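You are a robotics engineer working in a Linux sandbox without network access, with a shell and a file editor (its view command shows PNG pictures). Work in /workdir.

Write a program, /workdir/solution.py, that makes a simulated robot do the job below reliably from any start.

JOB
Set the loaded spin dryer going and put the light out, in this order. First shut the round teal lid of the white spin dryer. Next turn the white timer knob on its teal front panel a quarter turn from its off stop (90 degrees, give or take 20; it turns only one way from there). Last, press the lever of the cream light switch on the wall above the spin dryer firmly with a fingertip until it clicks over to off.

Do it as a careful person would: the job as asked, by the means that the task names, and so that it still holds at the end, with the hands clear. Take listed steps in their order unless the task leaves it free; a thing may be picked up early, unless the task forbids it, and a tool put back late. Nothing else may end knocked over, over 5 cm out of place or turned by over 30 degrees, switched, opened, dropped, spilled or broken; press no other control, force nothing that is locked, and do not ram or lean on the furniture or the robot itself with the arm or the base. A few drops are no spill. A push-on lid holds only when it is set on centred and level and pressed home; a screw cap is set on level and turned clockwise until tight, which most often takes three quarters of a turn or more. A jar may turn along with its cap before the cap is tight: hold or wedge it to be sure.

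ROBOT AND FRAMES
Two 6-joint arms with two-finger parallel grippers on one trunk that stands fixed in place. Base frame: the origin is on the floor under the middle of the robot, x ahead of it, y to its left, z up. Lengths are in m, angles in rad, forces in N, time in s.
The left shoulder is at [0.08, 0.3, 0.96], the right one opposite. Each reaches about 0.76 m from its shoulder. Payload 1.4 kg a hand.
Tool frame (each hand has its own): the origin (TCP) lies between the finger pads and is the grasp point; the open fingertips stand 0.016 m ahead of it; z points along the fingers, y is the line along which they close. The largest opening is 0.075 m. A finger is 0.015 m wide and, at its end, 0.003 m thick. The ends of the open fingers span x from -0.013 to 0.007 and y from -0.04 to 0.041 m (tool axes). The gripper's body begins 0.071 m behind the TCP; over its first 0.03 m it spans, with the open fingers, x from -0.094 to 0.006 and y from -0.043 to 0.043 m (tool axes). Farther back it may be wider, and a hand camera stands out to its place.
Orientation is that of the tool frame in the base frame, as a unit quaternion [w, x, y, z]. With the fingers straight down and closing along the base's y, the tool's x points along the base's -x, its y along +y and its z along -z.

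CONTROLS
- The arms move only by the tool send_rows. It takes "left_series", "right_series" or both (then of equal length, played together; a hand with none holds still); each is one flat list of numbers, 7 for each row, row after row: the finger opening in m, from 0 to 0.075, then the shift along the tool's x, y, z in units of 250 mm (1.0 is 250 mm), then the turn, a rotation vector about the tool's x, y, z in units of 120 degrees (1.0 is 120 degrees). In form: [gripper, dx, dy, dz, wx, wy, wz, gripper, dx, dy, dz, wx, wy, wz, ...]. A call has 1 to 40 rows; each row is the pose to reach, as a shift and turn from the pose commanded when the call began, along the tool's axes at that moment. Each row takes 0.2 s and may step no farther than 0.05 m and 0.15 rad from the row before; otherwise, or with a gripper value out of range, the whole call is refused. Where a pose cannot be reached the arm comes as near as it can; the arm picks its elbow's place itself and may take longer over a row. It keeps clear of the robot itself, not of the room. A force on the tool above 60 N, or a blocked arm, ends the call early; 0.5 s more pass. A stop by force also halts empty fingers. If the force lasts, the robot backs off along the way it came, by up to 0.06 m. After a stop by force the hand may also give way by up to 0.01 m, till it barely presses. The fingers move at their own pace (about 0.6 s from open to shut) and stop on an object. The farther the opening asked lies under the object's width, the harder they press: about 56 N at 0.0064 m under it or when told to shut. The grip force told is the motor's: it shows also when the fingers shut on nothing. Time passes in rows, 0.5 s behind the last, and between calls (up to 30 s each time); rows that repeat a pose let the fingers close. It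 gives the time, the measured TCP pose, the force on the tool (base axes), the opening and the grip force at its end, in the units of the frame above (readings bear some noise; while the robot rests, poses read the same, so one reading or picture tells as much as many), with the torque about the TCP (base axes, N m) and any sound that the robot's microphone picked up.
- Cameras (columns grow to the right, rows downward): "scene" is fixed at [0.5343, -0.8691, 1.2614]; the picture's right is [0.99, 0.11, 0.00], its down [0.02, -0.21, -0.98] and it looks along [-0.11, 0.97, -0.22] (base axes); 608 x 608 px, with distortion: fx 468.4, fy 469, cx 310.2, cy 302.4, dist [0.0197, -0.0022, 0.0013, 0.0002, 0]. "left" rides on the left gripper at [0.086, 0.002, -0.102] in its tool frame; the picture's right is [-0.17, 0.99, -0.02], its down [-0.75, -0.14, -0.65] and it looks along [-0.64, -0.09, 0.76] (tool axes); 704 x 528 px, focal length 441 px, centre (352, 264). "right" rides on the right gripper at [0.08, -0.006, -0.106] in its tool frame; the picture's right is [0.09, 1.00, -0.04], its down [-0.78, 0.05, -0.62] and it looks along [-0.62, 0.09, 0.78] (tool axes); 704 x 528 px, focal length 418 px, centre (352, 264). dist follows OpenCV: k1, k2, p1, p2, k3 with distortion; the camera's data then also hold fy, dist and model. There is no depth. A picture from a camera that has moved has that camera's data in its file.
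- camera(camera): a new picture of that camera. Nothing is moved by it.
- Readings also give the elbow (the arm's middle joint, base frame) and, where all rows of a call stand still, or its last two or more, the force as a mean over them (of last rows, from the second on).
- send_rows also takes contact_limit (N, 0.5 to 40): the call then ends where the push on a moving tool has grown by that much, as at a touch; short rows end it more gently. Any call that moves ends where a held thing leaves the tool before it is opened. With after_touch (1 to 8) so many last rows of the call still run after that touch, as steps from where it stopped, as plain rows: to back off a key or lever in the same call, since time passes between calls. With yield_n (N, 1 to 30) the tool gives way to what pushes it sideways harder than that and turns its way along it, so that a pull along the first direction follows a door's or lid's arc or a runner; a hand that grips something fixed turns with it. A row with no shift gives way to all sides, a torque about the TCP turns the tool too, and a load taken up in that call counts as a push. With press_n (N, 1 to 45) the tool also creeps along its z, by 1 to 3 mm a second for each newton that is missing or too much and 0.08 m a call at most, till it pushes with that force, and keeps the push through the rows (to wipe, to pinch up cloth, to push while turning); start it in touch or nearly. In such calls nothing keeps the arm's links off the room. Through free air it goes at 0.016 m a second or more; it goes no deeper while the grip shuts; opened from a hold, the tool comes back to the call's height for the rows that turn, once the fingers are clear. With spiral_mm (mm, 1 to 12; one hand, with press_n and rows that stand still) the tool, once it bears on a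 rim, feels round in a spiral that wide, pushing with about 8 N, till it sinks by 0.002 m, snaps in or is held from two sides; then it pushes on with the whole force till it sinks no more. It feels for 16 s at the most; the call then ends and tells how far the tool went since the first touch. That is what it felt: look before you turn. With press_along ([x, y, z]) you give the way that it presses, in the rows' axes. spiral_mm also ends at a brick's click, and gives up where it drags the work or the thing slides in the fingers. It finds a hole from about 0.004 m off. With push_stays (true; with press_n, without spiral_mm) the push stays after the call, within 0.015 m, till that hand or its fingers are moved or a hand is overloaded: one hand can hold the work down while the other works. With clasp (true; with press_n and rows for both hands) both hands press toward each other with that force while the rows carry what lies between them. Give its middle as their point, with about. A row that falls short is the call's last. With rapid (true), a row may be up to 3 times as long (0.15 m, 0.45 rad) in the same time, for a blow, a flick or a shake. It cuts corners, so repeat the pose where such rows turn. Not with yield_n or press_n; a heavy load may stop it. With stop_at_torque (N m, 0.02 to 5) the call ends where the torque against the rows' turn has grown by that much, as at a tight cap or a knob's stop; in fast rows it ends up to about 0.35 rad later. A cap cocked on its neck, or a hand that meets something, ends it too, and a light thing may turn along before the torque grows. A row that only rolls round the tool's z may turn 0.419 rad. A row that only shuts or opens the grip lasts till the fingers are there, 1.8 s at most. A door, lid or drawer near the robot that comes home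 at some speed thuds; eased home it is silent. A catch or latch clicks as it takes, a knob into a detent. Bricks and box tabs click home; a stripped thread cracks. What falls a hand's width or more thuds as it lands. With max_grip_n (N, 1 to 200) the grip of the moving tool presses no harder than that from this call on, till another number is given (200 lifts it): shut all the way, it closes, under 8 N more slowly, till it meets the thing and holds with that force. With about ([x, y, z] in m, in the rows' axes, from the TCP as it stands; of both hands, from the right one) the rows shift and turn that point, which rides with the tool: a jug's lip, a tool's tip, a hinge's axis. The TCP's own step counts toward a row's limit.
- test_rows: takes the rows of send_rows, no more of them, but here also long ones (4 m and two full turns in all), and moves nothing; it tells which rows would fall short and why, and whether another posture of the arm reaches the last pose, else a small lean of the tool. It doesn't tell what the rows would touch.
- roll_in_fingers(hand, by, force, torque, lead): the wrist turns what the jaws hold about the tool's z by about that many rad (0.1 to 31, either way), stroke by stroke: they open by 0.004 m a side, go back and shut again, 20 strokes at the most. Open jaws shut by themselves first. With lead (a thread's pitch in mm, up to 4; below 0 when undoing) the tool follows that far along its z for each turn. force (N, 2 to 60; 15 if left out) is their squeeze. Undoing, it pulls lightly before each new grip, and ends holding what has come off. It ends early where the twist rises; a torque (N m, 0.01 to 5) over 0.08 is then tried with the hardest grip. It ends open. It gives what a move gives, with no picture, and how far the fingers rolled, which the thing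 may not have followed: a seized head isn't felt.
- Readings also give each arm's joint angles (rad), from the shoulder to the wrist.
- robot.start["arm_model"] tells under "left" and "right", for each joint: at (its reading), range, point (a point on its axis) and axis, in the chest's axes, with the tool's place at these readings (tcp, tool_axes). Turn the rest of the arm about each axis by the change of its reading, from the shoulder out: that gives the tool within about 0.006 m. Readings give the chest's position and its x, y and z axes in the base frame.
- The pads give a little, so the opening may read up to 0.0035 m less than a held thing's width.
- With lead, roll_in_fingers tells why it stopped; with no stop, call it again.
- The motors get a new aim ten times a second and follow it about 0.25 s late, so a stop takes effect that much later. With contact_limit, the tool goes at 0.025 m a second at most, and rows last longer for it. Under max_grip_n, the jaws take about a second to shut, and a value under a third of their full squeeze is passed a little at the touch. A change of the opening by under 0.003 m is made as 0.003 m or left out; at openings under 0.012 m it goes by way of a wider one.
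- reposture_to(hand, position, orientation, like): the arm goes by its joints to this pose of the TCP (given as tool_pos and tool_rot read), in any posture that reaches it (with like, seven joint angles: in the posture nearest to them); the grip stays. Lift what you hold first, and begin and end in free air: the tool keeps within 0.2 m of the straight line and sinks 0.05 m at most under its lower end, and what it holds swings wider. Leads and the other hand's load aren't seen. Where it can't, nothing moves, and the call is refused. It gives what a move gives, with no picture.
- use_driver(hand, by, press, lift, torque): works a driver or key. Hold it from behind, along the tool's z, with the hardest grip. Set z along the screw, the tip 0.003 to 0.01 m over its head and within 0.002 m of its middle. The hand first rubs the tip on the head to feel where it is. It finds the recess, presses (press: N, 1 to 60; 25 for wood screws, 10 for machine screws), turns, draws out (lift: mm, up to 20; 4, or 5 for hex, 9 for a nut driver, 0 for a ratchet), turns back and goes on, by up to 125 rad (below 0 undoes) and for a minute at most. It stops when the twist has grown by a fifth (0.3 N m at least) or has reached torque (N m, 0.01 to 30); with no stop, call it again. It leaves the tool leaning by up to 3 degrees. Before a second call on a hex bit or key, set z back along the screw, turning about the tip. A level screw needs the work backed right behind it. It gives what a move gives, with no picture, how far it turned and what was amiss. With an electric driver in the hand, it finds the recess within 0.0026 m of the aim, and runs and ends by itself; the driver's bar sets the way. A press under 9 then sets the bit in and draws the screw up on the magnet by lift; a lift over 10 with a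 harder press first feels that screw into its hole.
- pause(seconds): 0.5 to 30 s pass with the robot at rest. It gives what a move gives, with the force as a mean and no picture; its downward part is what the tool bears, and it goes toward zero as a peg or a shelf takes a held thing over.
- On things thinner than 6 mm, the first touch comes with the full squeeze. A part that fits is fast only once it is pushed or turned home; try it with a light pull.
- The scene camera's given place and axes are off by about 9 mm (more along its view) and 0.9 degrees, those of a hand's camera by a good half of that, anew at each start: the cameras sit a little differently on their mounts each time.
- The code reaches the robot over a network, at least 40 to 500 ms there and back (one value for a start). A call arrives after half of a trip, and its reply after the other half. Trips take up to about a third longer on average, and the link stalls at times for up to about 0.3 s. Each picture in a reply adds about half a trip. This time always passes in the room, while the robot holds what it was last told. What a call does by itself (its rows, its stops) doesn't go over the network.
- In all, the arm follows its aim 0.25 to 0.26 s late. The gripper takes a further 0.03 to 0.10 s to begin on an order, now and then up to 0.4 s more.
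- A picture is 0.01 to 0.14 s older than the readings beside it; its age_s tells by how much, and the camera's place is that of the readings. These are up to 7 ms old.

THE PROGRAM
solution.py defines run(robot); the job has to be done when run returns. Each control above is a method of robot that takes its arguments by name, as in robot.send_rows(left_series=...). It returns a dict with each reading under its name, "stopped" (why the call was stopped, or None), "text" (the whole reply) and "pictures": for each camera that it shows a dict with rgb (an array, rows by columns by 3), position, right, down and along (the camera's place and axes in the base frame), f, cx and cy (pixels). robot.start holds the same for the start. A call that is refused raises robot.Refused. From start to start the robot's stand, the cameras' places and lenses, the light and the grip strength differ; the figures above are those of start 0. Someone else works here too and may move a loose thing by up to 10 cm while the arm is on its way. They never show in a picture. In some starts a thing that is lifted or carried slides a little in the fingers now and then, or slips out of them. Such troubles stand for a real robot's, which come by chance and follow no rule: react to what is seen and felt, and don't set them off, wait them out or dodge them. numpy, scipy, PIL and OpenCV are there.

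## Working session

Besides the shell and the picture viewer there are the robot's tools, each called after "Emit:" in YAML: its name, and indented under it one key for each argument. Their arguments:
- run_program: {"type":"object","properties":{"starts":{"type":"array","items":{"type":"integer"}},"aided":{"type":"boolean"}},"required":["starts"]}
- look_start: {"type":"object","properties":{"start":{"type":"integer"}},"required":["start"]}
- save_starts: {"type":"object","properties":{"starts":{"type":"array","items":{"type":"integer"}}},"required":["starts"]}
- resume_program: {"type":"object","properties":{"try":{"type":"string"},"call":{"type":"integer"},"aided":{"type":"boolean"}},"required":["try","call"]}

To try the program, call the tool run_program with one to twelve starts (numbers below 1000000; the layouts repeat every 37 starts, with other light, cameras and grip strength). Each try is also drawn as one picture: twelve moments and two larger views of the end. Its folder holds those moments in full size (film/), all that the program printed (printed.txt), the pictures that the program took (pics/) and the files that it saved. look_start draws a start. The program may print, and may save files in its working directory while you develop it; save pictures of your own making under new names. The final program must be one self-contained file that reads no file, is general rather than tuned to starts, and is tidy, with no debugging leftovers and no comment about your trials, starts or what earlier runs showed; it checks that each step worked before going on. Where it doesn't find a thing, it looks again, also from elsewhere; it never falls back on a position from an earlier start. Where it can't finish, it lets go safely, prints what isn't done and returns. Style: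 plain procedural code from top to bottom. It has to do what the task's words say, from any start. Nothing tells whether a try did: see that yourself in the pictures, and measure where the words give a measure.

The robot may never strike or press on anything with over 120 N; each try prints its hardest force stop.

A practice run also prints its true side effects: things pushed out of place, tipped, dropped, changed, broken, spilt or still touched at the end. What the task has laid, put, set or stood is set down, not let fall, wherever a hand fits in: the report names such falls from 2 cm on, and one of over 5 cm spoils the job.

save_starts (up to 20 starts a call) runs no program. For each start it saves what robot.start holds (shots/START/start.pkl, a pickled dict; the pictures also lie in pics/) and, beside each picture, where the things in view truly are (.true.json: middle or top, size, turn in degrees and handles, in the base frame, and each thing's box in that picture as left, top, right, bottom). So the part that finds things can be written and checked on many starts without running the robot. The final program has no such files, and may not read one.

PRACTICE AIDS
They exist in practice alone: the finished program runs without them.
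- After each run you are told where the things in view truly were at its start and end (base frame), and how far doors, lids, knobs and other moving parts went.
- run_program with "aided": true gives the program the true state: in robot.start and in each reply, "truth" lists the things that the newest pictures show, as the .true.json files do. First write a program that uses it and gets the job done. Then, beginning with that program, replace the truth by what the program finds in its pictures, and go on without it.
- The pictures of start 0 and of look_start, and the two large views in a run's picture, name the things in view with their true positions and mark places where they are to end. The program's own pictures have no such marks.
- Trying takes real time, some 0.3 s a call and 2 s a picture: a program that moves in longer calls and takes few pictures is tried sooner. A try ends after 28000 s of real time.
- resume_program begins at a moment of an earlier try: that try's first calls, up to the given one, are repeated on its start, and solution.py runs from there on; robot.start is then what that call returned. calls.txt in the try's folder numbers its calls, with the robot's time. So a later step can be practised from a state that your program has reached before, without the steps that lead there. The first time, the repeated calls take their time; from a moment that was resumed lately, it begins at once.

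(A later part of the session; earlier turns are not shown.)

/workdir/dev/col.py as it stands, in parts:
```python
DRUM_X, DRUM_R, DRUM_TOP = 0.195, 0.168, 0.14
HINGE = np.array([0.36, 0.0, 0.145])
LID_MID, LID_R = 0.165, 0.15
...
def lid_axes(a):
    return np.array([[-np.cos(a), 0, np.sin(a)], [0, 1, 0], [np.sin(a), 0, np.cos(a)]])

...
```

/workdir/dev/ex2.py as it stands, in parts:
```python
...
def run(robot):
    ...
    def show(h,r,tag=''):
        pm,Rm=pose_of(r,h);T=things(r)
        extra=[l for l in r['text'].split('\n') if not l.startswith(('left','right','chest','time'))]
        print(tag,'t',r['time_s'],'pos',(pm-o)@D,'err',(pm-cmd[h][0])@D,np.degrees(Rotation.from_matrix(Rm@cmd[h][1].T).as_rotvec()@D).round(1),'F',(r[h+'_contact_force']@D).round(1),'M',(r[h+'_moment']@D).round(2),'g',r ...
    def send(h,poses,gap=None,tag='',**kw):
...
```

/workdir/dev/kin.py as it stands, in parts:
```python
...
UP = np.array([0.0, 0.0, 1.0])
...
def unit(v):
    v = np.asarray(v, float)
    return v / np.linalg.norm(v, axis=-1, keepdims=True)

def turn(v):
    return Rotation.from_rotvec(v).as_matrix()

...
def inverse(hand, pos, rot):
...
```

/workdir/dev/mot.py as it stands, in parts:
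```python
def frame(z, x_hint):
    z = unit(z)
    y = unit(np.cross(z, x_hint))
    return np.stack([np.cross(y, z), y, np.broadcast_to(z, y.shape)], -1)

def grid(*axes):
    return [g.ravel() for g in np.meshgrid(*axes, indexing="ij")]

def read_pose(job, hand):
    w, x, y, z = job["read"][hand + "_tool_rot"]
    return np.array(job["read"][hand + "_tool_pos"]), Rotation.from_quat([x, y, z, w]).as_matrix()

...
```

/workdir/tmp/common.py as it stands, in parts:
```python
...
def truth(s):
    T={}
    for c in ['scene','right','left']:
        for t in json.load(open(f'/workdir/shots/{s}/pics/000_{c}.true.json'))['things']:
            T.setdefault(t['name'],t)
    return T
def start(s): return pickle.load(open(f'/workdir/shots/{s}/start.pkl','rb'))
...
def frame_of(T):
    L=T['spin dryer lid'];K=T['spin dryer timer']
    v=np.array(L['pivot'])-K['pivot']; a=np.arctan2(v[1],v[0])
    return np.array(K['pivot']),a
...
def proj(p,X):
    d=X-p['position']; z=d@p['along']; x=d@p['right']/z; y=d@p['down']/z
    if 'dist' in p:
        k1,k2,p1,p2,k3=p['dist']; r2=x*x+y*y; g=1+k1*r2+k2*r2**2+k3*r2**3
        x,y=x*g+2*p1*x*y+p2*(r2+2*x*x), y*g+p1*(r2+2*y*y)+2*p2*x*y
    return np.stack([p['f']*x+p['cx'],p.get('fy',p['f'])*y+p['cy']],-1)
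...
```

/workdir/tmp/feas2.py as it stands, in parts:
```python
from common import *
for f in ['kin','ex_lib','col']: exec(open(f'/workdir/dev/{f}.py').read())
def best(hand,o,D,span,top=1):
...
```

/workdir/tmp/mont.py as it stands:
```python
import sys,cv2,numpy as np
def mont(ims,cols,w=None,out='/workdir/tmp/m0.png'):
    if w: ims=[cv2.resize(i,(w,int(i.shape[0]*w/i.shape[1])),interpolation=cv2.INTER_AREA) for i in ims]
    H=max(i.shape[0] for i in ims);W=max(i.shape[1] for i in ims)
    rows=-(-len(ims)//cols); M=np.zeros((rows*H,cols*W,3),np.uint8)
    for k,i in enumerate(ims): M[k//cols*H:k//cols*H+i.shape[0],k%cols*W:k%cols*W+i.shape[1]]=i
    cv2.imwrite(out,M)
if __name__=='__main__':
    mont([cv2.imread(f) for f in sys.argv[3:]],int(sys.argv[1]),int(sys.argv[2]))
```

Emit:
run_program:
  starts: [24,4,15,18,36,32]
  aided: true

```text
start 24: the program ran to its end; ended at 82 s after 48 calls; force stops 0; side effects: none; picture: runs/007_start24/film.png
truly, at the start (base frame, m): spin dryer lid middle [0.772, 0.179, 0.984], turned to 86.1 degrees (shut 0.0, open 88.0); spin dryer timer middle [0.528, -0.073, 0.673], turned to 0.0 degrees (shut 0.0, open 180.0); sink light switch middle [0.711, 0.318, 1.252], turned to 36.0 degrees (shut 0.0, open 36.0); spin dryer plug middle [0.687, 0.35, 0.618], turned -44.0 degrees; spin dryer basket middle [0.671, 0.075, 0.625], turned to 0.0 degrees (shut 0.0, open 360.0)
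truly, at the end (base frame, m): spin dryer lid middle [0.772, 0.179, 0.984], turned to 86.1 degrees (shut 0.0, open 88.0); spin dryer timer middle [0.528, -0.073, 0.673], turned to 0.0 degrees (shut 0.0, open 180.0); sink light switch middle [0.711, 0.318, 1.252], turned to 36.0 degrees (shut 0.0, open 36.0)
truly, parts that move: spin dryer lid turns from 0 (shut) to 88 (open) degrees: 86.1 at the start, 86.1 to 86.1 on the way, 86.1 at the end; spin dryer timer turns from 0 (shut) to 180 (open) degrees: 0 at the start, 0 to 0 on the way, 0 at the end; sink light switch turns from 0 (shut) to 36 (open) degrees: 36 at the start, 36 to 36 on the way, 36 at the end; spin dryer basket turns from 0 (shut) to 360 (open) degrees: 0 at the start, 0 to 0 on the way, 0 at the end
left [ 0.5644  0.3249  2.6756 -0.4262 -1.0787  1.6057] 0.07720803820874585 [ 0.0002 -0.0002  0.0012]
left [-0.8678  0.6649  0.7578  1.3859  0.3438 -1.6959] 0.05308284139843657 [-0.0005  0.0009 -0.0003]
left [-0.1651  0.4266  0.9586  1.282  -0.1709  1.8815] 0.07292625756317453 [-0.0001 -0.0004 -0.0052]
left [-0.2541  0.3446  2.5978 -0.8455 -0.4032 -0.9345] 0.05673001324961666 [ 0.0014  0.0022 -0.0027]
left [-0.6436  0.2728  2.5041 -0.6173  0.3562  0.9703] 0.05812449983676953 [-0.0021  0.0011 -0.006 ]
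right [ 0.6923  0.4341  2.5642 -0.9949 -0.3663 -1.6641] 0.07277565472120351 [0.0012 0.0004 0.0034]
right [-0.5208  0.9608  1.4417  1.2803  1.0929 -1.5801] 0.0633323793381918 [-0.0002 -0.0008  0.0011]
right [ 0.3022  0.5392  2.5767 -1.1083  0.43    0.9656] 0.07497712735638179 [-0.0005 -0.0005 -0.0046]
right [ 0.7036  0.5566  1.1482  0.9526 -0.1578  1.6908] 0.05122445347295718 [-0.0013 -0.0011  0.0026]
right [ 0.6339  0.9287  0.6726  1.1898 -0.2265 -0.4892] 0.06330812824410634 [-0.0017  0.0023  0.0041]

start 4: the program ran to its end; ended at 90 s after 50 calls; force stops 0; side effects: none; picture: runs/007_start4/film.png
truly, at the start (base frame, m): spin dryer lid middle [0.428, 0.597, 0.926], turned to 40.5 degrees (shut 0.0, open 88.0); spin dryer timer middle [0.44, 0.358, 0.679], turned to 0.0 degrees (shut 0.0, open 180.0); sink light switch middle [0.281, 0.76, 1.257], turned to 36.0 degrees (shut 0.0, open 36.0); spin dryer plug middle [0.24, 0.765, 0.624], turned 3.0 degrees; spin dryer basket middle [0.43, 0.564, 0.63], turned to 0.0 degrees (shut 0.0, open 360.0)
truly, at the end (base frame, m): spin dryer lid middle [0.428, 0.597, 0.926], turned to 40.5 degrees (shut 0.0, open 88.0); spin dryer timer middle [0.44, 0.358, 0.679], turned to 0.0 degrees (shut 0.0, open 180.0); sink light switch middle [0.281, 0.76, 1.257], turned to 36.0 degrees (shut 0.0, open 36.0)
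truly, parts that move: spin dryer lid turns from 0 (shut) to 88 (open) degrees: 40.5 at the start, 40.5 to 40.5 on the way, 40.5 at the end; spin dryer timer turns from 0 (shut) to 180 (open) degrees: 0 at the start, 0 to 0 on the way, 0 at the end; sink light switch turns from 0 (shut) to 36 (open) degrees: 36 at the start, 36 to 36 on the way, 36 at the end; spin dryer basket turns from 0 (shut) to 360 (open) degrees: 0 at the start, 0 to 0 on the way, 0 at the end
left [-0.6008  0.7543  1.8083  1.2756  0.9757 -1.8532] 0.0815824458890494 [-0.0017 -0.0019  0.0005]
left [ 0.9695 -0.16    1.6765  1.3016 -0.253   1.8624] 0.05400347680808552 [-0.0004 -0.0007 -0.0009]
left [-0.2367 -0.6195  2.4751  0.793   0.5168 -1.6729] 0.05791553705231504 [-0.0002  0.0005  0.0022]
left [ 0.0014 -0.4343  2.3923  0.6678  0.5742  1.6206] 0.061162774747883474 [-0.0016 -0.0024 -0.0035]
left [ 1.2962  0.1879  1.7788  1.3851 -0.6848  0.5879] 0.04760494129992062 [-0.0011 -0.0022  0.0003]
right [ 0.801   1.3195  1.226  -0.7728  0.6602 -1.6485] -0.01234758334563831 [ 0.0034 -0.003   0.0041]
right [ 0.6416  0.825   2.0749 -0.8427  0.9478  0.6855] 0.06945266802460975 [-0.0005 -0.0004 -0.0046]
right [ 0.6318  0.8814  0.716   1.0822  0.6298 -0.8042] 0.06945266802460975 [-0.0004  0.0026  0.0043]
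right [ 0.9051  0.5273  2.1085 -0.5307  0.2585 -0.6785] 0.0667764226422243 [ 0.0009 -0.0011 -0.0077]
right [0.7316 0.4321 1.6113 0.4215 0.721  0.5201] 0.0667764226422243 [-0.0026 -0.0003 -0.0112]

start 15: the program ran to its end; ended at 74 s after 47 calls; force stops 0; side effects: none; picture: runs/007_start15/film.png
truly, at the start (base frame, m): spin dryer lid middle [0.566, -0.101, 0.922], turned to 43.4 degrees (shut 0.0, open 88.0); spin dryer timer middle [0.374, -0.251, 0.669], turned to 0.0 degrees (shut 0.0, open 180.0); spin dryer basket middle [0.536, -0.124, 0.62], turned to 0.0 degrees (shut 0.0, open 360.0); spin dryer plug middle [0.589, 0.146, 0.614], turned -52.0 degrees
truly, at the end (base frame, m): spin dryer lid middle [0.566, -0.101, 0.922], turned to 43.4 degrees (shut 0.0, open 88.0); spin dryer timer middle [0.374, -0.251, 0.669], turned to 0.0 degrees (shut 0.0, open 180.0)
truly, parts that move: spin dryer lid turns from 0 (shut) to 88 (open) degrees: 43.4 at the start, 43.4 to 43.4 on the way, 43.4 at the end; spin dryer timer turns from 0 (shut) to 180 (open) degrees: 0 at the start, 0 to 0 on the way, 0 at the end; spin dryer basket turns from 0 (shut) to 360 (open) degrees: 0 at the start, 0 to 0 on the way, 0 at the end; sink light switch turns from 0 (shut) to 36 (open) degrees: 36 at the start, 36 to 36 on the way, 36 at the end
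left [-0.3009 -0.0613  2.8906 -0.628  -0.5466  1.0455] 0.03951407687742796 [ 0.0017 -0.0006  0.0014]
left [-0.7368  0.0632  1.2948  1.1766  0.0941  1.7699] 0.051095460139425404 [ 0.0001 -0.0004 -0.0005]
left [-0.6652  0.1825  1.5896  0.8016 -0.3889 -1.514 ] 0.0902095907262406 [-0.0019  0.0009  0.0031]
left [-0.1545 -0.3436  2.687   0.1347 -0.955  -0.8134] 0.06188136379991569 [-0.0009 -0.0002 -0.0009]
left [-0.4369  0.4132  1.1602  1.345  -0.4981  0.0421] 0.0581695095555587 [-0.0012  0.0025  0.0014]
right [-0.7834  0.5529  2.0637  0.973   0.9978 -1.8771] 0.05720493262492358 [-0.0006 -0.0007  0.    ]
right [ 0.0902 -0.2496  1.851   1.0959  0.3407  1.7199] 0.05172833460735695 [ 0.0009  0.0001 -0.0033]
right [ 0.1819  0.031   1.6938  1.1238  0.0082 -1.366 ] 0.07080886760300789 [-0.0008 -0.0006  0.0008]
right [-0.4816 -0.0525  2.1272  1.0528  0.7966  0.1884] 0.07080886760300778 [ 0.0002 -0.0001 -0.0008]
right [-0.6495 -0.4192  2.3059  1.0875  0.6386 -1.32  ] 0.07680400559059378 [0.0018 0.0011 0.0017]

start 18: the program ran to its end; ended at 77 s after 46 calls; force stops 0; side effects: none; picture: runs/007_start18/film.png
truly, at the start (base frame, m): spin dryer lid middle [0.702, 0.116, 0.992], turned to 88.0 degrees (shut 0.0, open 88.0); spin dryer timer middle [0.441, -0.127, 0.681], turned to 0.0 degrees (shut 0.0, open 180.0); sink light switch middle [0.644, 0.254, 1.259], turned to 36.0 degrees (shut 0.0, open 36.0); spin dryer plug middle [0.622, 0.287, 0.626], turned -47.0 degrees; spin dryer basket middle [0.591, 0.013, 0.632], turned to 0.0 degrees (shut 0.0, open 360.0)
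truly, at the end (base frame, m): spin dryer lid middle [0.702, 0.116, 0.992], turned to 88.0 degrees (shut 0.0, open 88.0); spin dryer timer middle [0.441, -0.127, 0.681], turned to 0.0 degrees (shut 0.0, open 180.0); sink light switch middle [0.644, 0.254, 1.259], turned to 36.0 degrees (shut 0.0, open 36.0)
truly, parts that move: spin dryer lid turns from 0 (shut) to 88 (open) degrees: 88 at the start, 88 to 88 on the way, 88 at the end; spin dryer timer turns from 0 (shut) to 180 (open) degrees: 0 at the start, 0 to 0 on the way, 0 at the end; sink light switch turns from 0 (shut) to 36 (open) degrees: 36 at the start, 36 to 36 on the way, 36 at the end; spin dryer basket turns from 0 (shut) to 360 (open) degrees: 0 at the start, 0 to 0 on the way, 0 at the end
left [ 0.2939  0.098   2.5128  0.0231 -0.9565  1.6559] 0.06827346035782564 [0.0016 0.0009 0.0036]
left [-0.3892  0.621   1.0534  1.1642 -0.2516  1.2459] 0.051002936286134795 [-0.001  -0.0012  0.0031]
left [-0.5103  0.7879  0.8107  1.2843 -0.2048 -0.6817] 0.07333634228318106 [0.0004 0.0014 0.0037]
left [-0.9029 -0.0483  2.0834  0.4312  0.2434 -1.6006] 0.06682553588101683 [ 0.001   0.     -0.0021]
left [ 0.3888  0.171   2.1102  1.1131 -1.0815  0.2349] 0.062272502448694124 [0.0004 0.0008 0.0006]
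right [-0.4137  0.4647  2.4323 -0.1796  1.1455 -1.7475] 0.07464638477867207 [ 0.0021 -0.0007  0.0032]
right [0.6057 0.3709 1.0337 1.3511 0.0367 1.8125] 0.06260180030440907 [ 0.002   0.0009 -0.0076]
right [ 0.3937  0.4836  1.0523  1.2989  0.0171 -1.5217] 0.08005279433289367 [-0.0012  0.0016  0.0041]
right [ 0.2301  0.0087  2.8093 -0.6212  0.3704 -0.2372] 0.062445017725285205 [-0.0007  0.     -0.0014]
right [-0.2406  0.1947  2.0777  0.6624  1.0555  0.9682] 0.050143927305236945 [-0.0025  0.0015 -0.0022]

start 36: the program ran to its end; ended at 79 s after 46 calls; force stops 0; side effects: none; picture: runs/007_start36/film.png
truly, at the start (base frame, m): spin dryer lid middle [0.765, 0.224, 0.983], turned to 76.7 degrees (shut 0.0, open 88.0); spin dryer timer middle [0.557, -0.024, 0.678], turned to 0.0 degrees (shut 0.0, open 180.0); spin dryer plug middle [0.685, 0.409, 0.623], turned -40.0 degrees; spin dryer basket middle [0.689, 0.134, 0.629], turned to 0.0 degrees (shut 0.0, open 360.0)
truly, at the end (base frame, m): spin dryer lid middle [0.765, 0.224, 0.983], turned to 76.7 degrees (shut 0.0, open 88.0); spin dryer timer middle [0.557, -0.024, 0.678], turned to 0.0 degrees (shut 0.0, open 180.0)
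truly, parts that move: spin dryer lid turns from 0 (shut) to 88 (open) degrees: 76.7 at the start, 76.7 to 76.7 on the way, 76.7 at the end; spin dryer timer turns from 0 (shut) to 180 (open) degrees: 0 at the start, 0 to 0 on the way, 0 at the end; spin dryer basket turns from 0 (shut) to 360 (open) degrees: 0 at the start, 0 to 0 on the way, 0 at the end; sink light switch turns from 0 (shut) to 36 (open) degrees: 36 at the start, 36 to 36 on the way, 36 at the end
left [ 0.6878  0.42    2.3949 -0.0191 -1.1334  1.8532] 0.09676432547091265 [0.0016 0.0004 0.0023]
left [-0.8975  0.8763  0.7696  1.3666  0.6441 -1.3212] 0.05493946479468452 [-0.0013 -0.001   0.0018]
left [-0.8959  0.2645  2.4686 -0.4975  0.6795 -1.621 ] 0.06416517038215869 [-0.0013 -0.002  -0.0037]
left [-0.2533  0.2563  1.1546  1.1687  0.046   1.8944] 0.0692001665541028 [ 0.0001 -0.0019  0.0011]
left [-0.5852  0.4259  2.5848 -0.9312  0.382   0.3086] 0.051073967501232276 [ 0.0017 -0.0003  0.004 ]
right [ 0.5773  0.7615  2.4264 -1.3434 -0.0784 -1.6246] 0.07257135407412382 [0.0008 0.0006 0.0043]
right [-0.3469  0.9082  1.1719  1.114   1.0164 -1.8902] 0.06143908098147668 [0.0004 0.0009 0.0007]
right [ 0.4444  0.5857  2.4065 -1.0071  0.3004  1.0284] 0.053632935840348846 [ 0.0003 -0.002  -0.0042]
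right [0.6213 0.5127 0.8772 1.2723 0.1021 1.1467] 0.056436295210988696 [ 0.001   0.0009 -0.007 ]
right [-0.375   0.2479  2.5679 -0.174   1.0173 -1.1447] 0.11332484080840288 [-0.0014  0.0011 -0.0042]

start 32: the program ran to its end; ended at 86 s after 49 calls; force stops 0; side effects: none; picture: runs/007_start32/film.png
truly, at the start (base frame, m): spin dryer lid middle [0.433, 0.643, 0.97], turned to 71.9 degrees (shut 0.0, open 88.0); spin dryer timer middle [0.441, 0.332, 0.669], turned to 0.0 degrees (shut 0.0, open 180.0); sink light switch middle [0.291, 0.737, 1.247], turned to 36.0 degrees (shut 0.0, open 36.0); spin dryer plug middle [0.251, 0.743, 0.614], turned 1.0 degrees; spin dryer basket middle [0.436, 0.538, 0.62], turned to 0.0 degrees (shut 0.0, open 360.0)
truly, at the end (base frame, m): spin dryer lid middle [0.433, 0.643, 0.97], turned to 71.9 degrees (shut 0.0, open 88.0); spin dryer timer middle [0.441, 0.332, 0.669], turned to 0.0 degrees (shut 0.0, open 180.0); sink light switch middle [0.291, 0.737, 1.247], turned to 36.0 degrees (shut 0.0, open 36.0)
truly, parts that move: spin dryer lid turns from 0 (shut) to 88 (open) degrees: 71.9 at the start, 71.9 to 71.9 on the way, 71.9 at the end; spin dryer timer turns from 0 (shut) to 180 (open) degrees: 0 at the start, 0 to 0 on the way, 0 at the end; sink light switch turns from 0 (shut) to 36 (open) degrees: 36 at the start, 36 to 36 on the way, 36 at the end; spin dryer basket turns from 0 (shut) to 360 (open) degrees: 0 at the start, 0 to 0 on the way, 0 at the end
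left [-0.4339  0.6918  1.6112  1.2727  0.8507 -1.8551] 0.09806786709707378 [0.0006 0.0023 0.0005]
left [ 1.4226 -0.206   2.1469  1.1997 -0.6389  1.5655] 0.05664659815355604 [-0.0004  0.001   0.0008]
left [-0.1277 -0.3772  2.3886  0.6937  0.6335  1.4812] 0.05512685495228982 [-0.0004  0.0002  0.0007]
left [-0.3823 -0.532   2.4671  0.7936  0.5806 -1.8262] 0.054743896964863724 [ 0.003  -0.0001  0.0022]
left [ 0.7411 -0.5275  1.9261  1.326  -0.424  -1.1726] 0.08410857089755364 [ 0.0009  0.0013 -0.0018]
right [ 0.7599  1.302   1.3208 -0.8434  0.7005 -1.6592] -0.008468182803205429 [ 0.002  -0.0043  0.0012]
right [0.8327 1.1925 0.7807 0.3496 0.6825 0.6092] 0.0802059644498839 [ 0.0002 -0.0032 -0.0112]
right [ 0.905   0.5784  1.1212  0.7463  0.134  -1.2017] 0.06749591296343471 [ 0.0014  0.0037 -0.0036]
right [ 0.71    0.2402  2.2125 -0.2521  0.7776  1.1344] 0.0678671906801252 [ 0.0008  0.0021 -0.0051]
right [ 0.7669  0.3364  2.3541 -0.5088  0.4115 -0.5306] 0.050656178633499936 [0.0005 0.0009 0.0051]
```

```bash
cd /workdir/dev && cat > vis.py <<'E'
PANEL_HALF, PANEL_LOW, PANEL_HIGH, PANEL_ROUND = 0.083, -0.048, 0.105, 0.008
WINDOW_HALF, WINDOW_LOW, WINDOW_HIGH = 0.045, 0.06, 0.086
KNOB_FOOT_R, KNOB_FACE_R, KNOB_HEIGHT = 0.0205, 0.018, 0.021
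RIM_R, RIM_CHAMFER, MOUTH_R, BASKET_R, BASKET_TOP = 0.158, 0.01, 0.145, 0.122, 0.10
DRUM_TOP = 0.13
SKIRT_Z = -0.28
LID_UNDER, LID_OVER = -0.013, -0.003

def project(cam, points):
    d = (points - cam["position"]) @ np.stack([cam["right"], cam["down"], cam["along"]], -1)
    depth = np.maximum(d[..., 2], 0.35 * np.linalg.norm(d, axis=-1))
    x, y = d[..., 0] / depth, d[..., 1] / depth
    k1, k2, p1, p2, k3 = cam.get("dist", np.zeros(5))
    r2 = np.minimum(x * x + y * y, 1.5)
    g = 1 + r2 * (k1 + r2 * (k2 + r2 * k3))
    u = x * g + 2 * p1 * x * y + p2 * (r2 + 2 * x * x)
    v = y * g + p1 * (r2 + 2 * y * y) + 2 * p2 * x * y
    return np.stack([cam["f"] * u + cam["cx"] - 0.5, cam.get("fy", cam["f"]) * v + cam["cy"] - 0.5], -1)

def moved(cam, shift, spin):
    r = turn(spin)
    return dict(cam, position=cam["position"] + shift, **{k: r @ cam[k] for k in ("right", "down", "along")})

def sample(image, uv, outside=0.0):
    flat = uv.reshape(-1, 2).astype(np.float32)
    padded = np.resize(flat, (-(-len(flat) // 1024), 1024, 2))
    values = cv2.remap(image, padded, None, cv2.INTER_LINEAR, borderMode=cv2.BORDER_CONSTANT, borderValue=(outside,) * 3)
    return values.reshape(-1, *image.shape[2:])[:len(flat)].reshape(uv.shape[:-1] + image.shape[2:])

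def prepare(picture, name, reading):
    cam = {k: np.asarray(v, float) if k in ("position", "right", "down", "along") else v for k, v in picture.items()}
    rgb = cv2.GaussianBlur(np.asarray(picture["rgb"], np.float32), (0, 0), 0.8) + 12
    cam.update(name=name, log=np.log(rgb), teal=np.log((rgb[..., 1] + rgb[..., 2]) / (2 * rgb[..., 0])))
    cam["grey"] = cam["log"].mean(-1)
    free = np.ones(rgb.shape[:2], np.float32)
    if name != "scene":
        w, x, y, z = reading[name + "_tool_rot"]
        pos, rot = np.array(reading[name + "_tool_pos"]), Rotation.from_quat([x, y, z, w]).as_matrix()
        half = reading[name + "_finger_gap"] / 2
        finger = np.array([(0.003, 0, 0.016), (0.003, 0.003, 0.016), (0.006, 0.04, -0.055), (-0.05, 0, -0.03), (-0.094, 0, -0.05), (0.006, 0, -0.07), (0.006, 0.04, -0.07)]) + (0, half, 0)
        rail = np.array([(0.006, y, z) for y in (-0.07, 0.07) for z in (-0.062, -0.1)])
        for shape in (finger, finger * (1, -1, 1), rail):
            cv2.fillConvexPoly(free, cv2.convexHull(project(cam, pos + shape @ rot.T).astype(np.int32)), 0)
        near = cv2.erode(free, np.ones((45, 45), np.uint8)) < 0.5
        black = (rgb.max(-1) < 85) & (cam["teal"] < 0.45)
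        free = cv2.erode((~((near & black) | (cv2.dilate(free, np.ones((15, 15), np.uint8)) < 0.5))).astype(np.float32), np.ones((7, 7), np.uint8))
        cam.update(tool=(pos, rot), joints=inverse(name, pos, rot)[0], half_gap=half)
    cam["free"] = free
    return cam

def ring(n):
    a = (np.arange(n) + 0.5) * 2 * np.pi / n
    return np.stack([np.cos(a), np.sin(a), 0 * a], -1), np.stack([-np.sin(a), np.cos(a), 0 * a], -1)

def behind_drum(eye, p):
    steps = p + np.linspace(0.02, 0.5, 25)[:, None, None] * unit(eye - p)
    drum = (np.hypot(steps[..., 0] - DRUM_X, steps[..., 1]) < DRUM_R - 0.003) & (steps[..., 2] < DRUM_TOP - 0.003)
    return drum.any(0)

def dryer_outline(eye, lid):
    """Edges seen from eye, as (kind, points, tangents, outward directions); the lid's are in its own frame."""
    parts = []
    def add(kind, p, tangent, outward, keep=True):
        keep = np.broadcast_to(keep, len(p))
        parts.append((kind, p[keep], np.broadcast_to(tangent, p.shape)[keep], np.broadcast_to(outward, p.shape)[keep]))
    X, Y, Z = np.eye(3)
    for side, edge, run, a, b, window, c, d in ((Y, PANEL_HALF, Z, PANEL_LOW, PANEL_HIGH, WINDOW_HALF, WINDOW_LOW, WINDOW_HIGH), (-Y, PANEL_HALF, Z, PANEL_LOW, PANEL_HIGH, WINDOW_HALF, WINDOW_LOW, WINDOW_HIGH),
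                                  (Z, PANEL_HIGH, Y, -PANEL_HALF, PANEL_HALF, WINDOW_HIGH, -WINDOW_HALF, WINDOW_HALF), (-Z, -PANEL_LOW, Y, -PANEL_HALF, PANEL_HALF, -WINDOW_LOW, -WINDOW_HALF, WINDOW_HALF)):
        p = edge * side + np.linspace(a + 0.012, b - 0.012, 14)[:, None] * run
        if eye @ side > edge:
            p[:, 0] = DRUM_X - np.sqrt(DRUM_R ** 2 - p[:, 1] ** 2)
            add("teal", p, run, X, ~behind_drum(eye, p))
        elif eye[0] < 0:
            p += PANEL_ROUND * (X - side)
            normal = unit(np.cross(eye - p, run))
            normal *= np.sign(normal @ side)[:, None]
            add("teal", p + PANEL_ROUND * normal, run, normal)
        p = window * side + np.linspace(c + 0.004, d - 0.004, 8 if d - c > 0.05 else 3)[:, None] * run
        add("teal", p, run, -side, -eye[0] > 1.3 * eye @ eye)
    out, along = (v[:, [2, 0, 1]] for v in ring(24))
    foot, face = KNOB_FOOT_R * out, KNOB_FACE_R * out - KNOB_HEIGHT * X
    flank = ((eye - foot) * (out - X * (KNOB_FOOT_R - KNOB_FACE_R) / KNOB_HEIGHT)).sum(-1) > 0
    add("knob", np.where(flank[:, None], foot, face), along, -out, -eye[0] > 0.4 * np.linalg.norm(eye))
    axis = DRUM_X * X
    flat = (eye - axis) * (1, 1, 0)
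    for sign in (-1, 1):
        out = turn(sign * Z * np.arccos(min(DRUM_R / np.linalg.norm(flat), 1))) @ unit(flat)
        p = axis + DRUM_R * out + np.linspace(SKIRT_Z + 0.02, DRUM_TOP - 0.02, 18)[:, None] * Z
        add("plain", p, Z, out, (p[:, 2] < PANEL_LOW - 0.1) | (out[0] > -0.6))
    out, along = ring(48)
    facing = (eye - axis - DRUM_R * out)
    facing = (unit(facing) * out).sum(-1)
    add("teal", axis + DRUM_R * out + SKIRT_Z * Z, along, Z, facing > 0.15)
    if eye[2] > DRUM_TOP + 0.2 * np.linalg.norm(flat):
        add("plain", axis + RIM_R * out + DRUM_TOP * Z, along, out, facing < -0.5)
        add("plain", axis + MOUTH_R * out + DRUM_TOP * Z, along, out, facing > 0.0)
        p = axis + BASKET_R * out + BASKET_TOP * Z
        mouth = p + (eye - p) * (DRUM_TOP - BASKET_TOP) / (eye[2] - BASKET_TOP) - axis
        add("plain", p, along, out, (facing < -0.3) & (np.hypot(mouth[:, 0], mouth[:, 1]) < MOUTH_R - 0.01))
    if lid is not None:
        eye = lid_axes(lid) @ (eye - HINGE)
        p = LID_MID * X + LID_R * out
        flank = ((eye - p) * out).sum(-1) > 0
        over = np.where(flank, eye[2] < LID_OVER, eye[2] > LID_OVER)
        p[:, 2] = np.where(over, LID_OVER, LID_UNDER)
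        add("lid", p, along, np.where(over[:, None], Z, -Z), flank | (abs(eye[2] - LID_OVER) > 0.02))
    return parts

def placed(kind, p, origin, axes, lid):
    return origin + (HINGE + p @ lid_axes(lid) if kind == "lid" else p) @ axes.T

def picture_normals(cam, p, ahead, outward):
    uv = project(cam, p)
    t = unit(project(cam, ahead) - uv + 1e-12)
    n = t[..., ::-1] * (1, -1)
    return uv, n * np.sign((n * (project(cam, outward) - uv)).sum(-1))[..., None]

def edge_strength(cam, kind, uv, normal, reach):
    steps = np.arange(-reach - 2, reach + 3.0)
    spots = uv[:, None, None] + steps[:, None, None] * normal[:, None, None] + np.array([-2.0, 0, 2])[:, None] * (normal[:, ::-1] * (1, -1))[:, None, None]
    free = sample(cam["free"], spots).min(2) > 0.99
    colour = sample(cam["log"], spots).mean(2)
    change = np.linalg.norm(colour[:, 2:] - colour[:, :-2], axis=-1)
    if kind == "plain":
        strength = change / 0.25
    else:
        teal = sample(cam["teal"], spots).mean(2)
        strength = (teal[:, :-2] - teal[:, 2:]) / (0.1 if kind == "lid" else 0.25)
    return np.maximum(strength, 0) * (free[:, 2:] & free[:, :-2]), free[:, reach + 2]

def snap(cam, kind, uv, normal, reach):
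    strength, visible = edge_strength(cam, kind, uv, normal, reach)
    offsets = np.arange(-reach, reach + 1.0)
    before, at, after = strength[:, :-2], strength[:, 1:-1], strength[:, 2:]
    score = np.minimum(at, 1.0 + 0.1 * at) * (at >= before) * (at > after) * np.exp(-0.5 * (offsets / reach) ** 2)
    k = np.arange(len(uv)), score.argmax(1)
    fine = 0.5 * (before[k] - after[k]) / np.minimum(before[k] - 2 * at[k] + after[k], -1e-6)
    found = visible & (score[k] > 0) & (at[k] > 0.35)
    return uv + (offsets[k[1]] + np.clip(fine, -1, 1))[:, None] * normal, found, visible

def match_edges(cam, outline, origin, axes, lid, reach):
    matches, shown = [], 0
    for kind, p, tangent, outward in outline((cam["position"] - origin) @ axes, lid):
        if len(p):
            uv, normal = picture_normals(cam, *(placed(kind, v, origin, axes, lid) for v in (p, p + 0.001 * tangent, p + 0.001 * outward)))
            seen, found, visible = snap(cam, kind, uv, normal, reach)
            matches.append((np.full(found.sum(), kind), p[found], seen[found], normal[found]))
            shown += visible.sum()
    return [np.concatenate(m) for m in zip(*matches)], shown

def misfit(cam, matches, origin, axes, lid):
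    kind, p, seen, normal = matches
    if lid is not None:
        p = np.where((kind == "lid")[:, None], HINGE + p @ lid_axes(lid), p)
    return ((project(cam, origin + p @ axes.T) - seen) * normal).sum(-1)

def descend(residuals, x, spread, scale):
    """Robust Gauss-Newton steps on pixel residuals, with x drawn toward zero by its spread."""
    for _ in range(3):
        r = residuals(x)
        jac = np.stack([(residuals(x + step) - r) / 1e-5 for step in 1e-5 * np.eye(len(x))], -1)
        weight = 1 / (1 + (r / scale) ** 2) ** 2 / (1.5 + scale) ** 2
        x = x - np.linalg.solve(jac.T @ (weight[:, None] * jac) + np.diag(spread ** -2.0), jac.T @ (weight * r) + x / spread ** 2)
    return x

def patch_points():
    y, z = grid(np.linspace(-0.07, 0.07, 6), np.linspace(-0.037, 0.095, 6))
    bare = (np.hypot(y, z) > 0.035) & ((abs(y) > 0.05) | (abs(z - 0.073) > 0.016))
    teal = np.stack([0 * y + 0.003, y, z], -1)[bare]
    a, z = grid(np.radians(np.arange(-60, 61, 15)), [-0.2, -0.14, 0.125])
    b, w = grid(np.radians([-52, 52]), [-0.08, -0.03, 0.02, 0.07])
    a, z = np.r_[a, b], np.r_[z, w]
    white = np.r_[np.stack([DRUM_X - 0.16 * np.cos(a), 0.16 * np.sin(a), z], -1), (DRUM_X, 0, DRUM_TOP) + 0.152 * ring(20)[0]]
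    dark = (DRUM_X, 0, BASKET_TOP) + np.r_[0.03 * ring(4)[0], 0.075 * ring(12)[0]]
    return teal, white, dark

def patch_score(cam, spots):
    teal = np.clip((cam["teal"] - 0.3) / 0.25, 0, 1)
    light = np.clip((cam["grey"] - np.median(cam["grey"][cam["free"] > 0]) + 0.55) / 0.5, 0, 1)
    maps = (2 * teal - 0.6, (1 - teal) * light - teal - 0.5, (1 - teal) * (1 - light) - 0.4)
    return sum(w * sample(cv2.GaussianBlur((m * cam["free"]).astype(np.float32), (0, 0), 2), uv).mean(-1) for w, m, uv in zip((1, 1.3, 0.7), maps, spots))

def spot_dryer(cam):
    v, u = np.nonzero(cam["teal"][::7, ::7] > 0.42)
    if len(u) < 5:
        return []
    pick = np.linspace(0, len(u) - 1, min(len(u), 400)).astype(int)
    u, v = 7.0 * u[pick], 7.0 * v[pick]
    rays = unit(cam["along"] + np.outer(u - cam["cx"], cam["right"]) / cam["f"] + np.outer(v - cam["cy"], cam["down"]) / cam["f"])
    spots = (cam["position"] + rays[:, None] * np.geomspace(0.25, 3.2, 50)[:, None]).reshape(-1, 3) - 0.04 * UP
    spots = spots[(np.hypot(spots[:, 0], spots[:, 1]) < 1.0) & (abs(spots[:, 2] - 0.7) < 0.25)]
    found = []
    for yaw in np.radians(np.arange(-180, 180, 8)):
        axes = turn(yaw * UP)
        front = spots[unit((spots - cam["position"]) * (1, 1, 0)) @ axes[:, 0] > 0.2]
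        if len(front):
            score = patch_score(cam, [project(cam, front[:, None] + p @ axes.T) for p in patch_points()])
            found.append((score.max(), np.r_[front[score.argmax()], yaw]))
    return [pose for score, pose in sorted(found, key=lambda f: -f[0])[:3]]

def align(cam, origin, axes):
    """The turn of the camera that lays the dryer's patches on its picture."""
    a, b = grid(*[np.radians(np.arange(-10, 10.1, 1.0))] * 2)
    spins = np.outer(a, cam["right"]) + np.outer(b, cam["down"])
    spots = [project(cam, cam["position"] + (origin + p @ axes.T - cam["position"]) @ turn(spins)) for p in patch_points()]
    return spins[(patch_score(cam, spots) - 3 * (a * a + b * b)).argmax()]

def lid_scores(cam, origin, axes, angles):
    scores = []
    for lid in angles:
        kind, p, tangent, outward = dryer_outline((cam["position"] - origin) @ axes, lid)[-1]
        uv, normal = picture_normals(cam, *(placed(kind, v, origin, axes, lid) for v in (p, p + 0.001 * tangent, p + 0.001 * outward)))
        scores.append(np.clip(edge_strength(cam, kind, uv, normal, 2)[0].max(1) - 0.2, 0, 0.6).sum() / 0.6 / 48 if len(p) else 0)
    return np.array(scores)

def fit_pose(cam, outline, origin, axes, lid, spread, reaches, start=None):
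    """Fits the camera's shift and turn and the lid's angle; gives the corrected camera."""
    x = np.zeros(7) if start is None else start
    def state(x):
        return moved(cam, x[:3], x[3:6]), None if lid is None else lid + x[6]
    for reach in reaches:
        c, l = state(x)
        matches, shown = match_edges(c, outline, origin, axes, l, reach)
        def residuals(x):
            c, l = state(x)
            return misfit(c, matches, origin, axes, l)
        x = descend(residuals, x, np.asarray(spread), 0.5 * reach)
    r = residuals(x)
    return x, (abs(r) < 1.5).sum(), shown
E
cat > /workdir/tmp/v.py <<'E'
from common import *
from mont import mont
import time
for f in ['kin','ex_lib','col','mot','vis']: exec(open(f'/workdir/dev/{f}.py').read())
def draw(cam,o,D,lid,outline=None,txt=''):
    im=np.ascontiguousarray(cam['rgb'][...,::-1]).copy()
    im[cam['free']<.5]=im[cam['free']<.5]//2+np.array([60,0,0],np.uint8)
    for kind,p,_,_ in (outline or dryer_outline)((cam['position']-o)@D,lid):
        for u in project(cam,placed(kind,p,o,D,lid)):
            if abs(u).max()<2000: cv2.circle(im,tuple(int(round(k)) for k in u),2,{'teal':(0,0,255),'lid':(255,0,255),'plain':(0,255,255)}.get(kind,(0,255,0)),-1)
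    cv2.putText(im,txt,(5,25),0,.8,(0,255,0),2)
    return im
E
cd /workdir/tmp && cat > t1.py <<'E'
exec(open('v.py').read())
out=[];ims=[]
for s in [24,4,15,18,36,32]:
    o,D,lid,log=pickle.load(open(f'../runs/007_start{s}/log.pkl','rb'))
    for i,(n,r,p) in enumerate(log):
        if i<3: continue
        cam=prepare(p,n,r)
        sp=align(cam,o,D)
        x,good,shown=fit_pose(cam,dryer_outline,o,D,lid,[.015]*3+[.07]*3+[1e-3],[20,14,10,7,5,4],np.r_[0,0,0,sp,0])
        out.append((s,i,cam,o,D,lid,x,good,shown))
        if s==24: ims.append(draw(moved(cam,x[:3],x[3:6]),o,D,lid,txt=f'{i} {good}/{shown}'))
    print(s,[f'{a[-2]}/{a[-1]}' for a in out if a[0]==s])
pickle.dump(out,open('fits.pkl','wb'))
mont(ims[:12],4,500)
E
time python3 t1.py
```

```text
24 ['139/214', '79/132', '6/59', '74/131', '40/65', '19/53', '50/75', '123/202', '106/194', '85/173', '67/135', '53/102', '69/108']
4 ['166/227', '84/156', '67/146', '55/90', '106/185', '50/83', '101/122', '117/237', '64/133', '51/162', '93/189', '74/147', '91/228']
15 ['117/243', '93/106', '26/31', '71/124', '65/131', '92/149', '83/114', '88/138', '74/121', '81/128', '58/159', '102/198', '141/202']
18 ['148/231', '92/113', '6/71', '45/64', '55/94', '108/162', '80/126', '88/184', '63/135', '25/121', '33/122', '52/102', '98/185']
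36 ['127/222', '85/128', '11/54', '73/143', '51/96', '44/47', '9/41', '116/217', '73/158', '76/150', '61/135', '104/165', '97/166']
32 ['146/226', '49/90', '58/102', '66/102', '48/74', '86/122', '56/155', '132/207', '76/160', '62/138', '128/198', '140/219', '110/188']
real	0m8.115s
user	0m6.177s
sys	0m1.947s
```

View /workdir/tmp/m0.png

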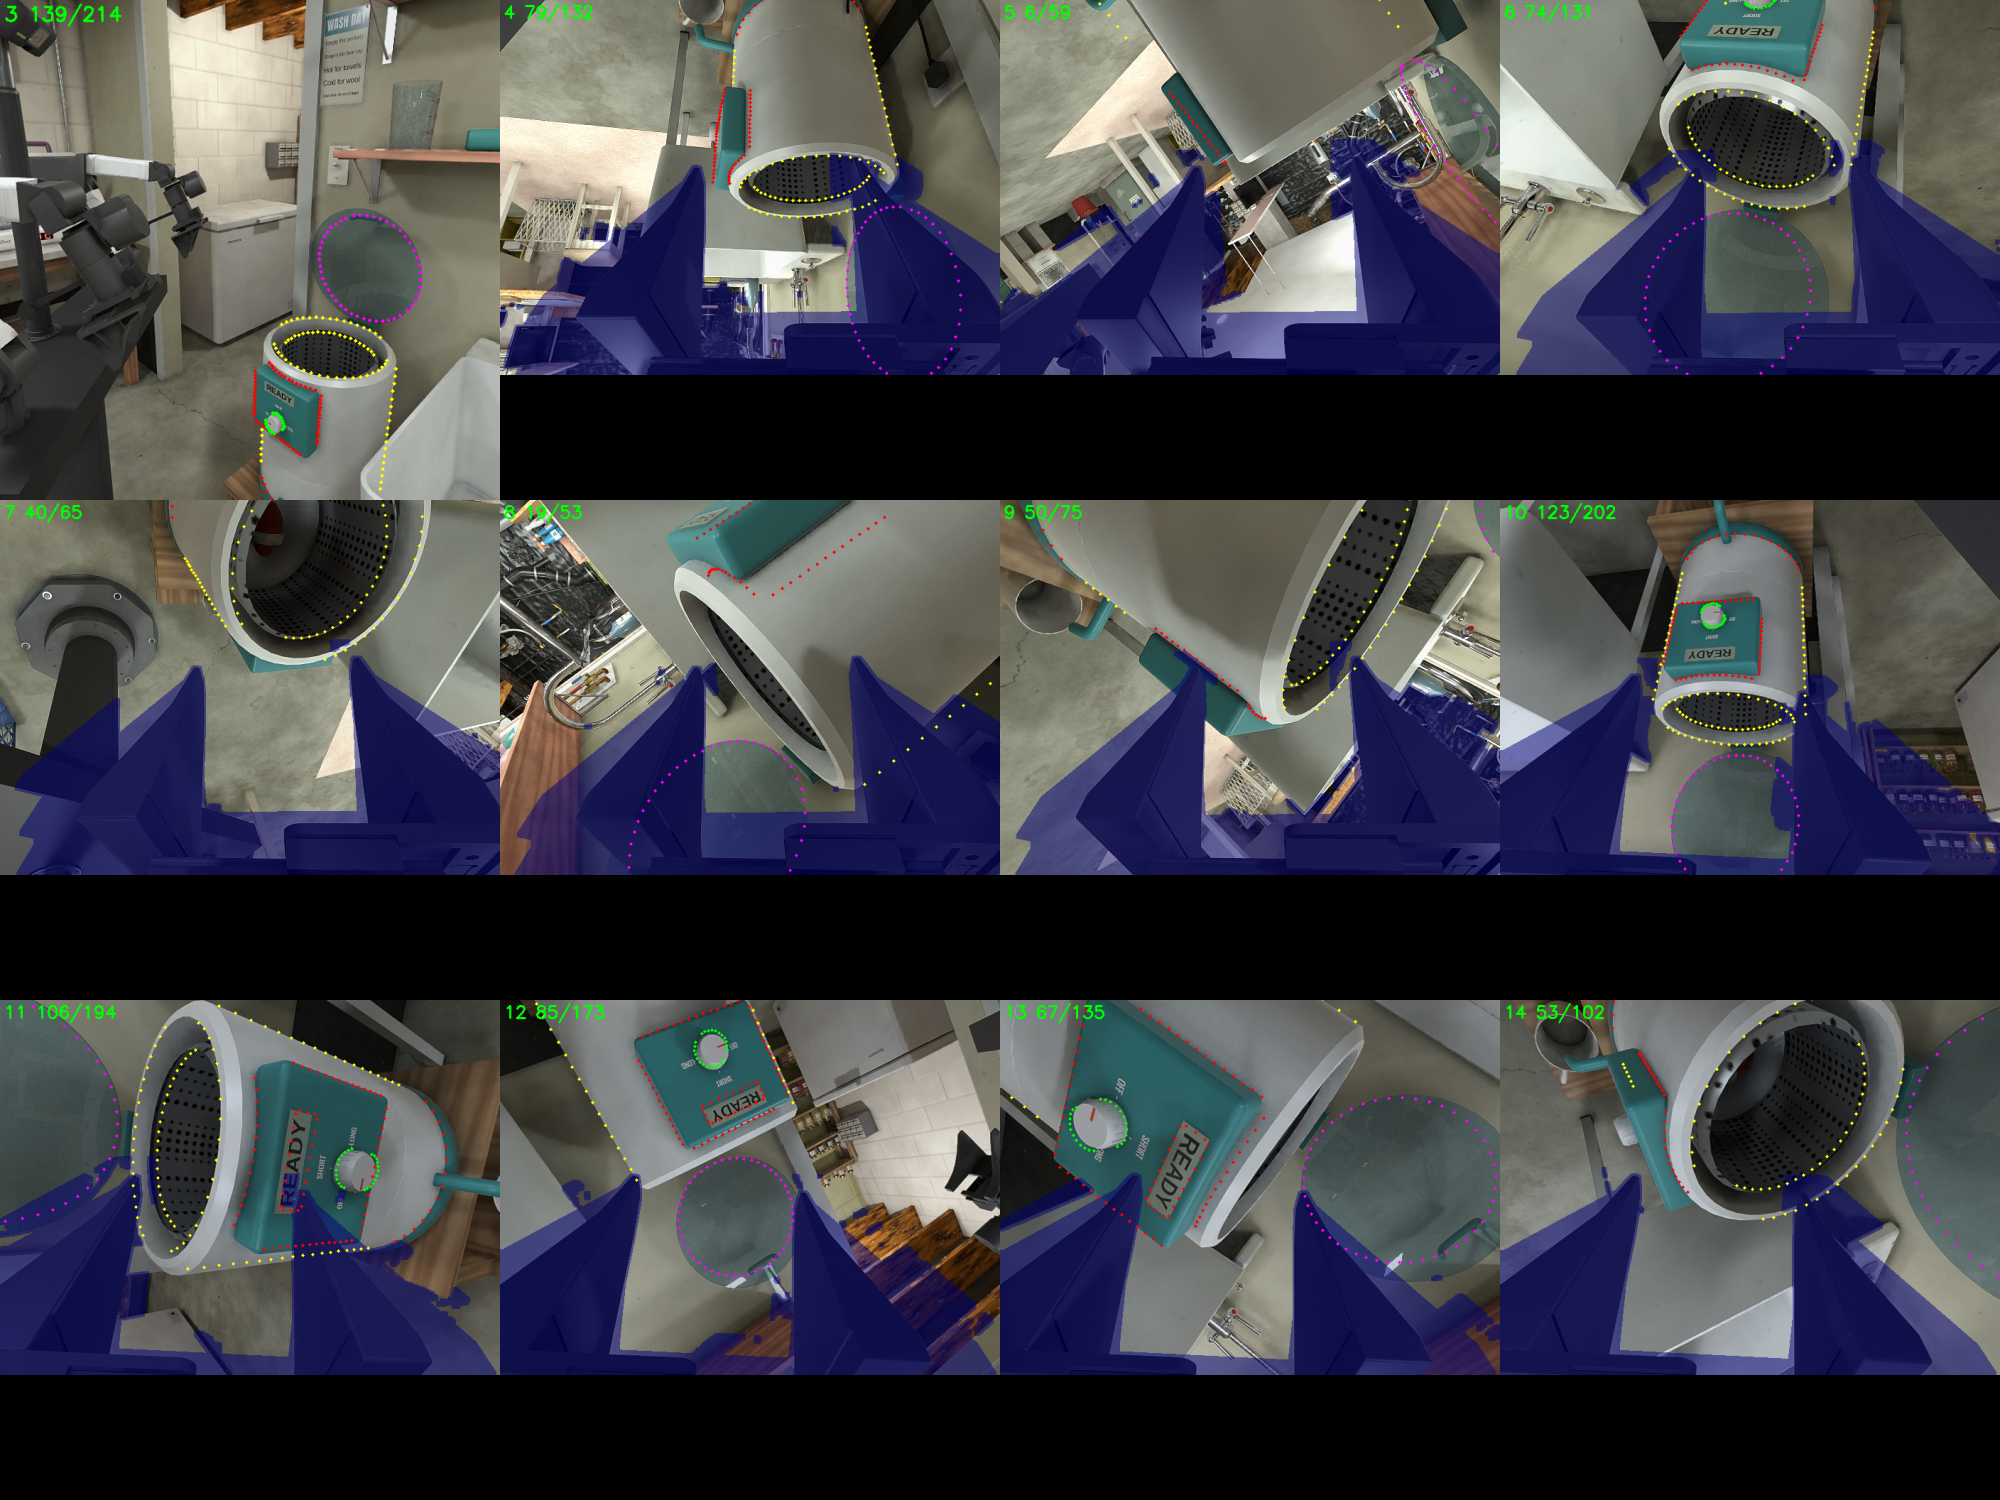

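```bash
cd /workdir/tmp && cat > cal.py <<'E'
exec(open('v.py').read())
LID_R=0.158;LID_MID=0.168
items=[]
for s in [24,4,15,18,36,32]:
    o,D,lid,log=pickle.load(open(f'../runs/007_start{s}/log.pkl','rb'))
    items+=[[prepare(p,n,r),o,D,lid] for n,r,p in log[3:]]
for s in range(40):
    T=truth(s);o,a=frame_of(T);d=start(s)
    for n in (['scene'] if s>15 or a>1.2 else ['scene','right']): items.append([prepare(d['pictures'][n],n,d),o,Rz(a),np.radians(T['spin dryer lid']['now'])])
T=truth(0);o,a=frame_of(T)
for r,c in pickle.load(open('../runs/004_start0/log.pkl','rb'))[:3]: items.append([prepare(c['pictures']['right'],'right',r),o,Rz(a),np.radians(68.3)])
names='PANEL_HALF PANEL_LOW PANEL_HIGH PANEL_ROUND WINDOW_HALF WINDOW_LOW WINDOW_HIGH KNOB_FOOT_R KNOB_FACE_R KNOB_HEIGHT RIM_R MOUTH_R BASKET_R BASKET_TOP DRUM_TOP DRUM_R SKIRT_Z LID_UNDER LID_OVER LID_R LID_MID'.split()
G=globals()
spread=lambda cam:np.array([.007]*3+[.012]*3+[1e-3] if cam['name']=='scene' else [.015]*3+[.07]*3+[1e-3])
for it in range(9):
    H=np.eye(len(names))/.005**2;g=np.zeros(len(names));tot=[]
    for item in items:
        cam,o,D,lid=item[:4]
        if it%3==0: x0=np.r_[0,0,0,align(cam,o,D),0];rs=[20,14,10,7,5]
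        else: x0=item[4];rs=[7,5]
        x,good,shown=fit_pose(cam,dryer_outline,o,D,lid,spread(cam),rs,x0)
        item[4:]=[x,good,shown];tot.append(good/max(shown,1))
        if good<60 or good<(.45 if it<3 else .6)*shown: continue
        c=moved(cam,x[:3],x[3:6]);eye=(c['position']-o)@D
        parts=dryer_outline(eye,lid)
        S=[];N=[];F=[]
        reach=10 if it<3 else 5
        for kind,p,t,w in parts:
            if len(p)==0: continue
            uv,n=picture_normals(c,*(placed(kind,v,o,D,lid) for v in (p,p+.001*t,p+.001*w)))
            s_,f,_=snap(c,kind,uv,n,reach);S.append(s_);N.append(n);F.append(f)
        S,N,F=map(np.concatenate,(S,N,F))
        def res(x,parts):
            P=np.concatenate([placed(k,p,o,D,lid) for k,p,_,_ in parts])
            return ((project(moved(cam,x[:3],x[3:6]),P)-S)*N).sum(-1)[F]
        r=res(x,parts);Jc=np.stack([(res(x+e*1e-6,parts)-r)/1e-6 for e in np.eye(7)[:6]],-1);Jd=[]
        for n in names:
            G[n]+=1e-9;Jd.append((res(x,dryer_outline(eye,lid))-r)/1e-9);G[n]-=1e-9
        Jd=np.stack(Jd,-1);w=1/(1+(r/(reach*.5))**2)**2/4
        A=Jc.T@(w[:,None]*Jc)+np.diag(spread(cam)[:6]**-2);B=Jc.T@(w[:,None]*Jd);gc=Jc.T@(w*r)+x[:6]/spread(cam)[:6]**2
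        H+=Jd.T@(w[:,None]*Jd)-B.T@np.linalg.solve(A,B);g+=Jd.T@(w*r)-B.T@np.linalg.solve(A,gc)
    d=-np.linalg.solve(H,g)
    for n,v in zip(names,d): G[n]+=v
    print(it,np.median(tot).round(3),abs(d).max().round(5))
print(', '.join(f'{n}={G[n]:.4f}' for n in names))
pickle.dump(items,open('fits.pkl','wb'))
E
time python3 cal.py
```

```text
0 0.603 0.00469
1 0.85 0.00159
2 0.86 0.0003
3 0.865 0.00043
4 0.865 0.00017
5 0.868 5e-05
6 0.86 4e-05
7 0.861 3e-05
8 0.865 1e-05
PANEL_HALF=0.0821, PANEL_LOW=-0.0513, PANEL_HIGH=0.0996, PANEL_ROUND=0.0045, WINDOW_HALF=0.0453, WINDOW_LOW=0.0609, WINDOW_HIGH=0.0879, KNOB_FOOT_R=0.0205, KNOB_FACE_R=0.0192, KNOB_HEIGHT=0.0200, RIM_R=0.1598, MOUTH_R=0.1494, BASKET_R=0.1190, BASKET_TOP=0.1054, DRUM_TOP=0.1260, DRUM_R=0.1706, SKIRT_Z=-0.2769, LID_UNDER=-0.0171, LID_OVER=-0.0081, LID_R=0.1634, LID_MID=0.1649
real	0m49.957s
user	0m47.857s
sys	0m2.080s
```

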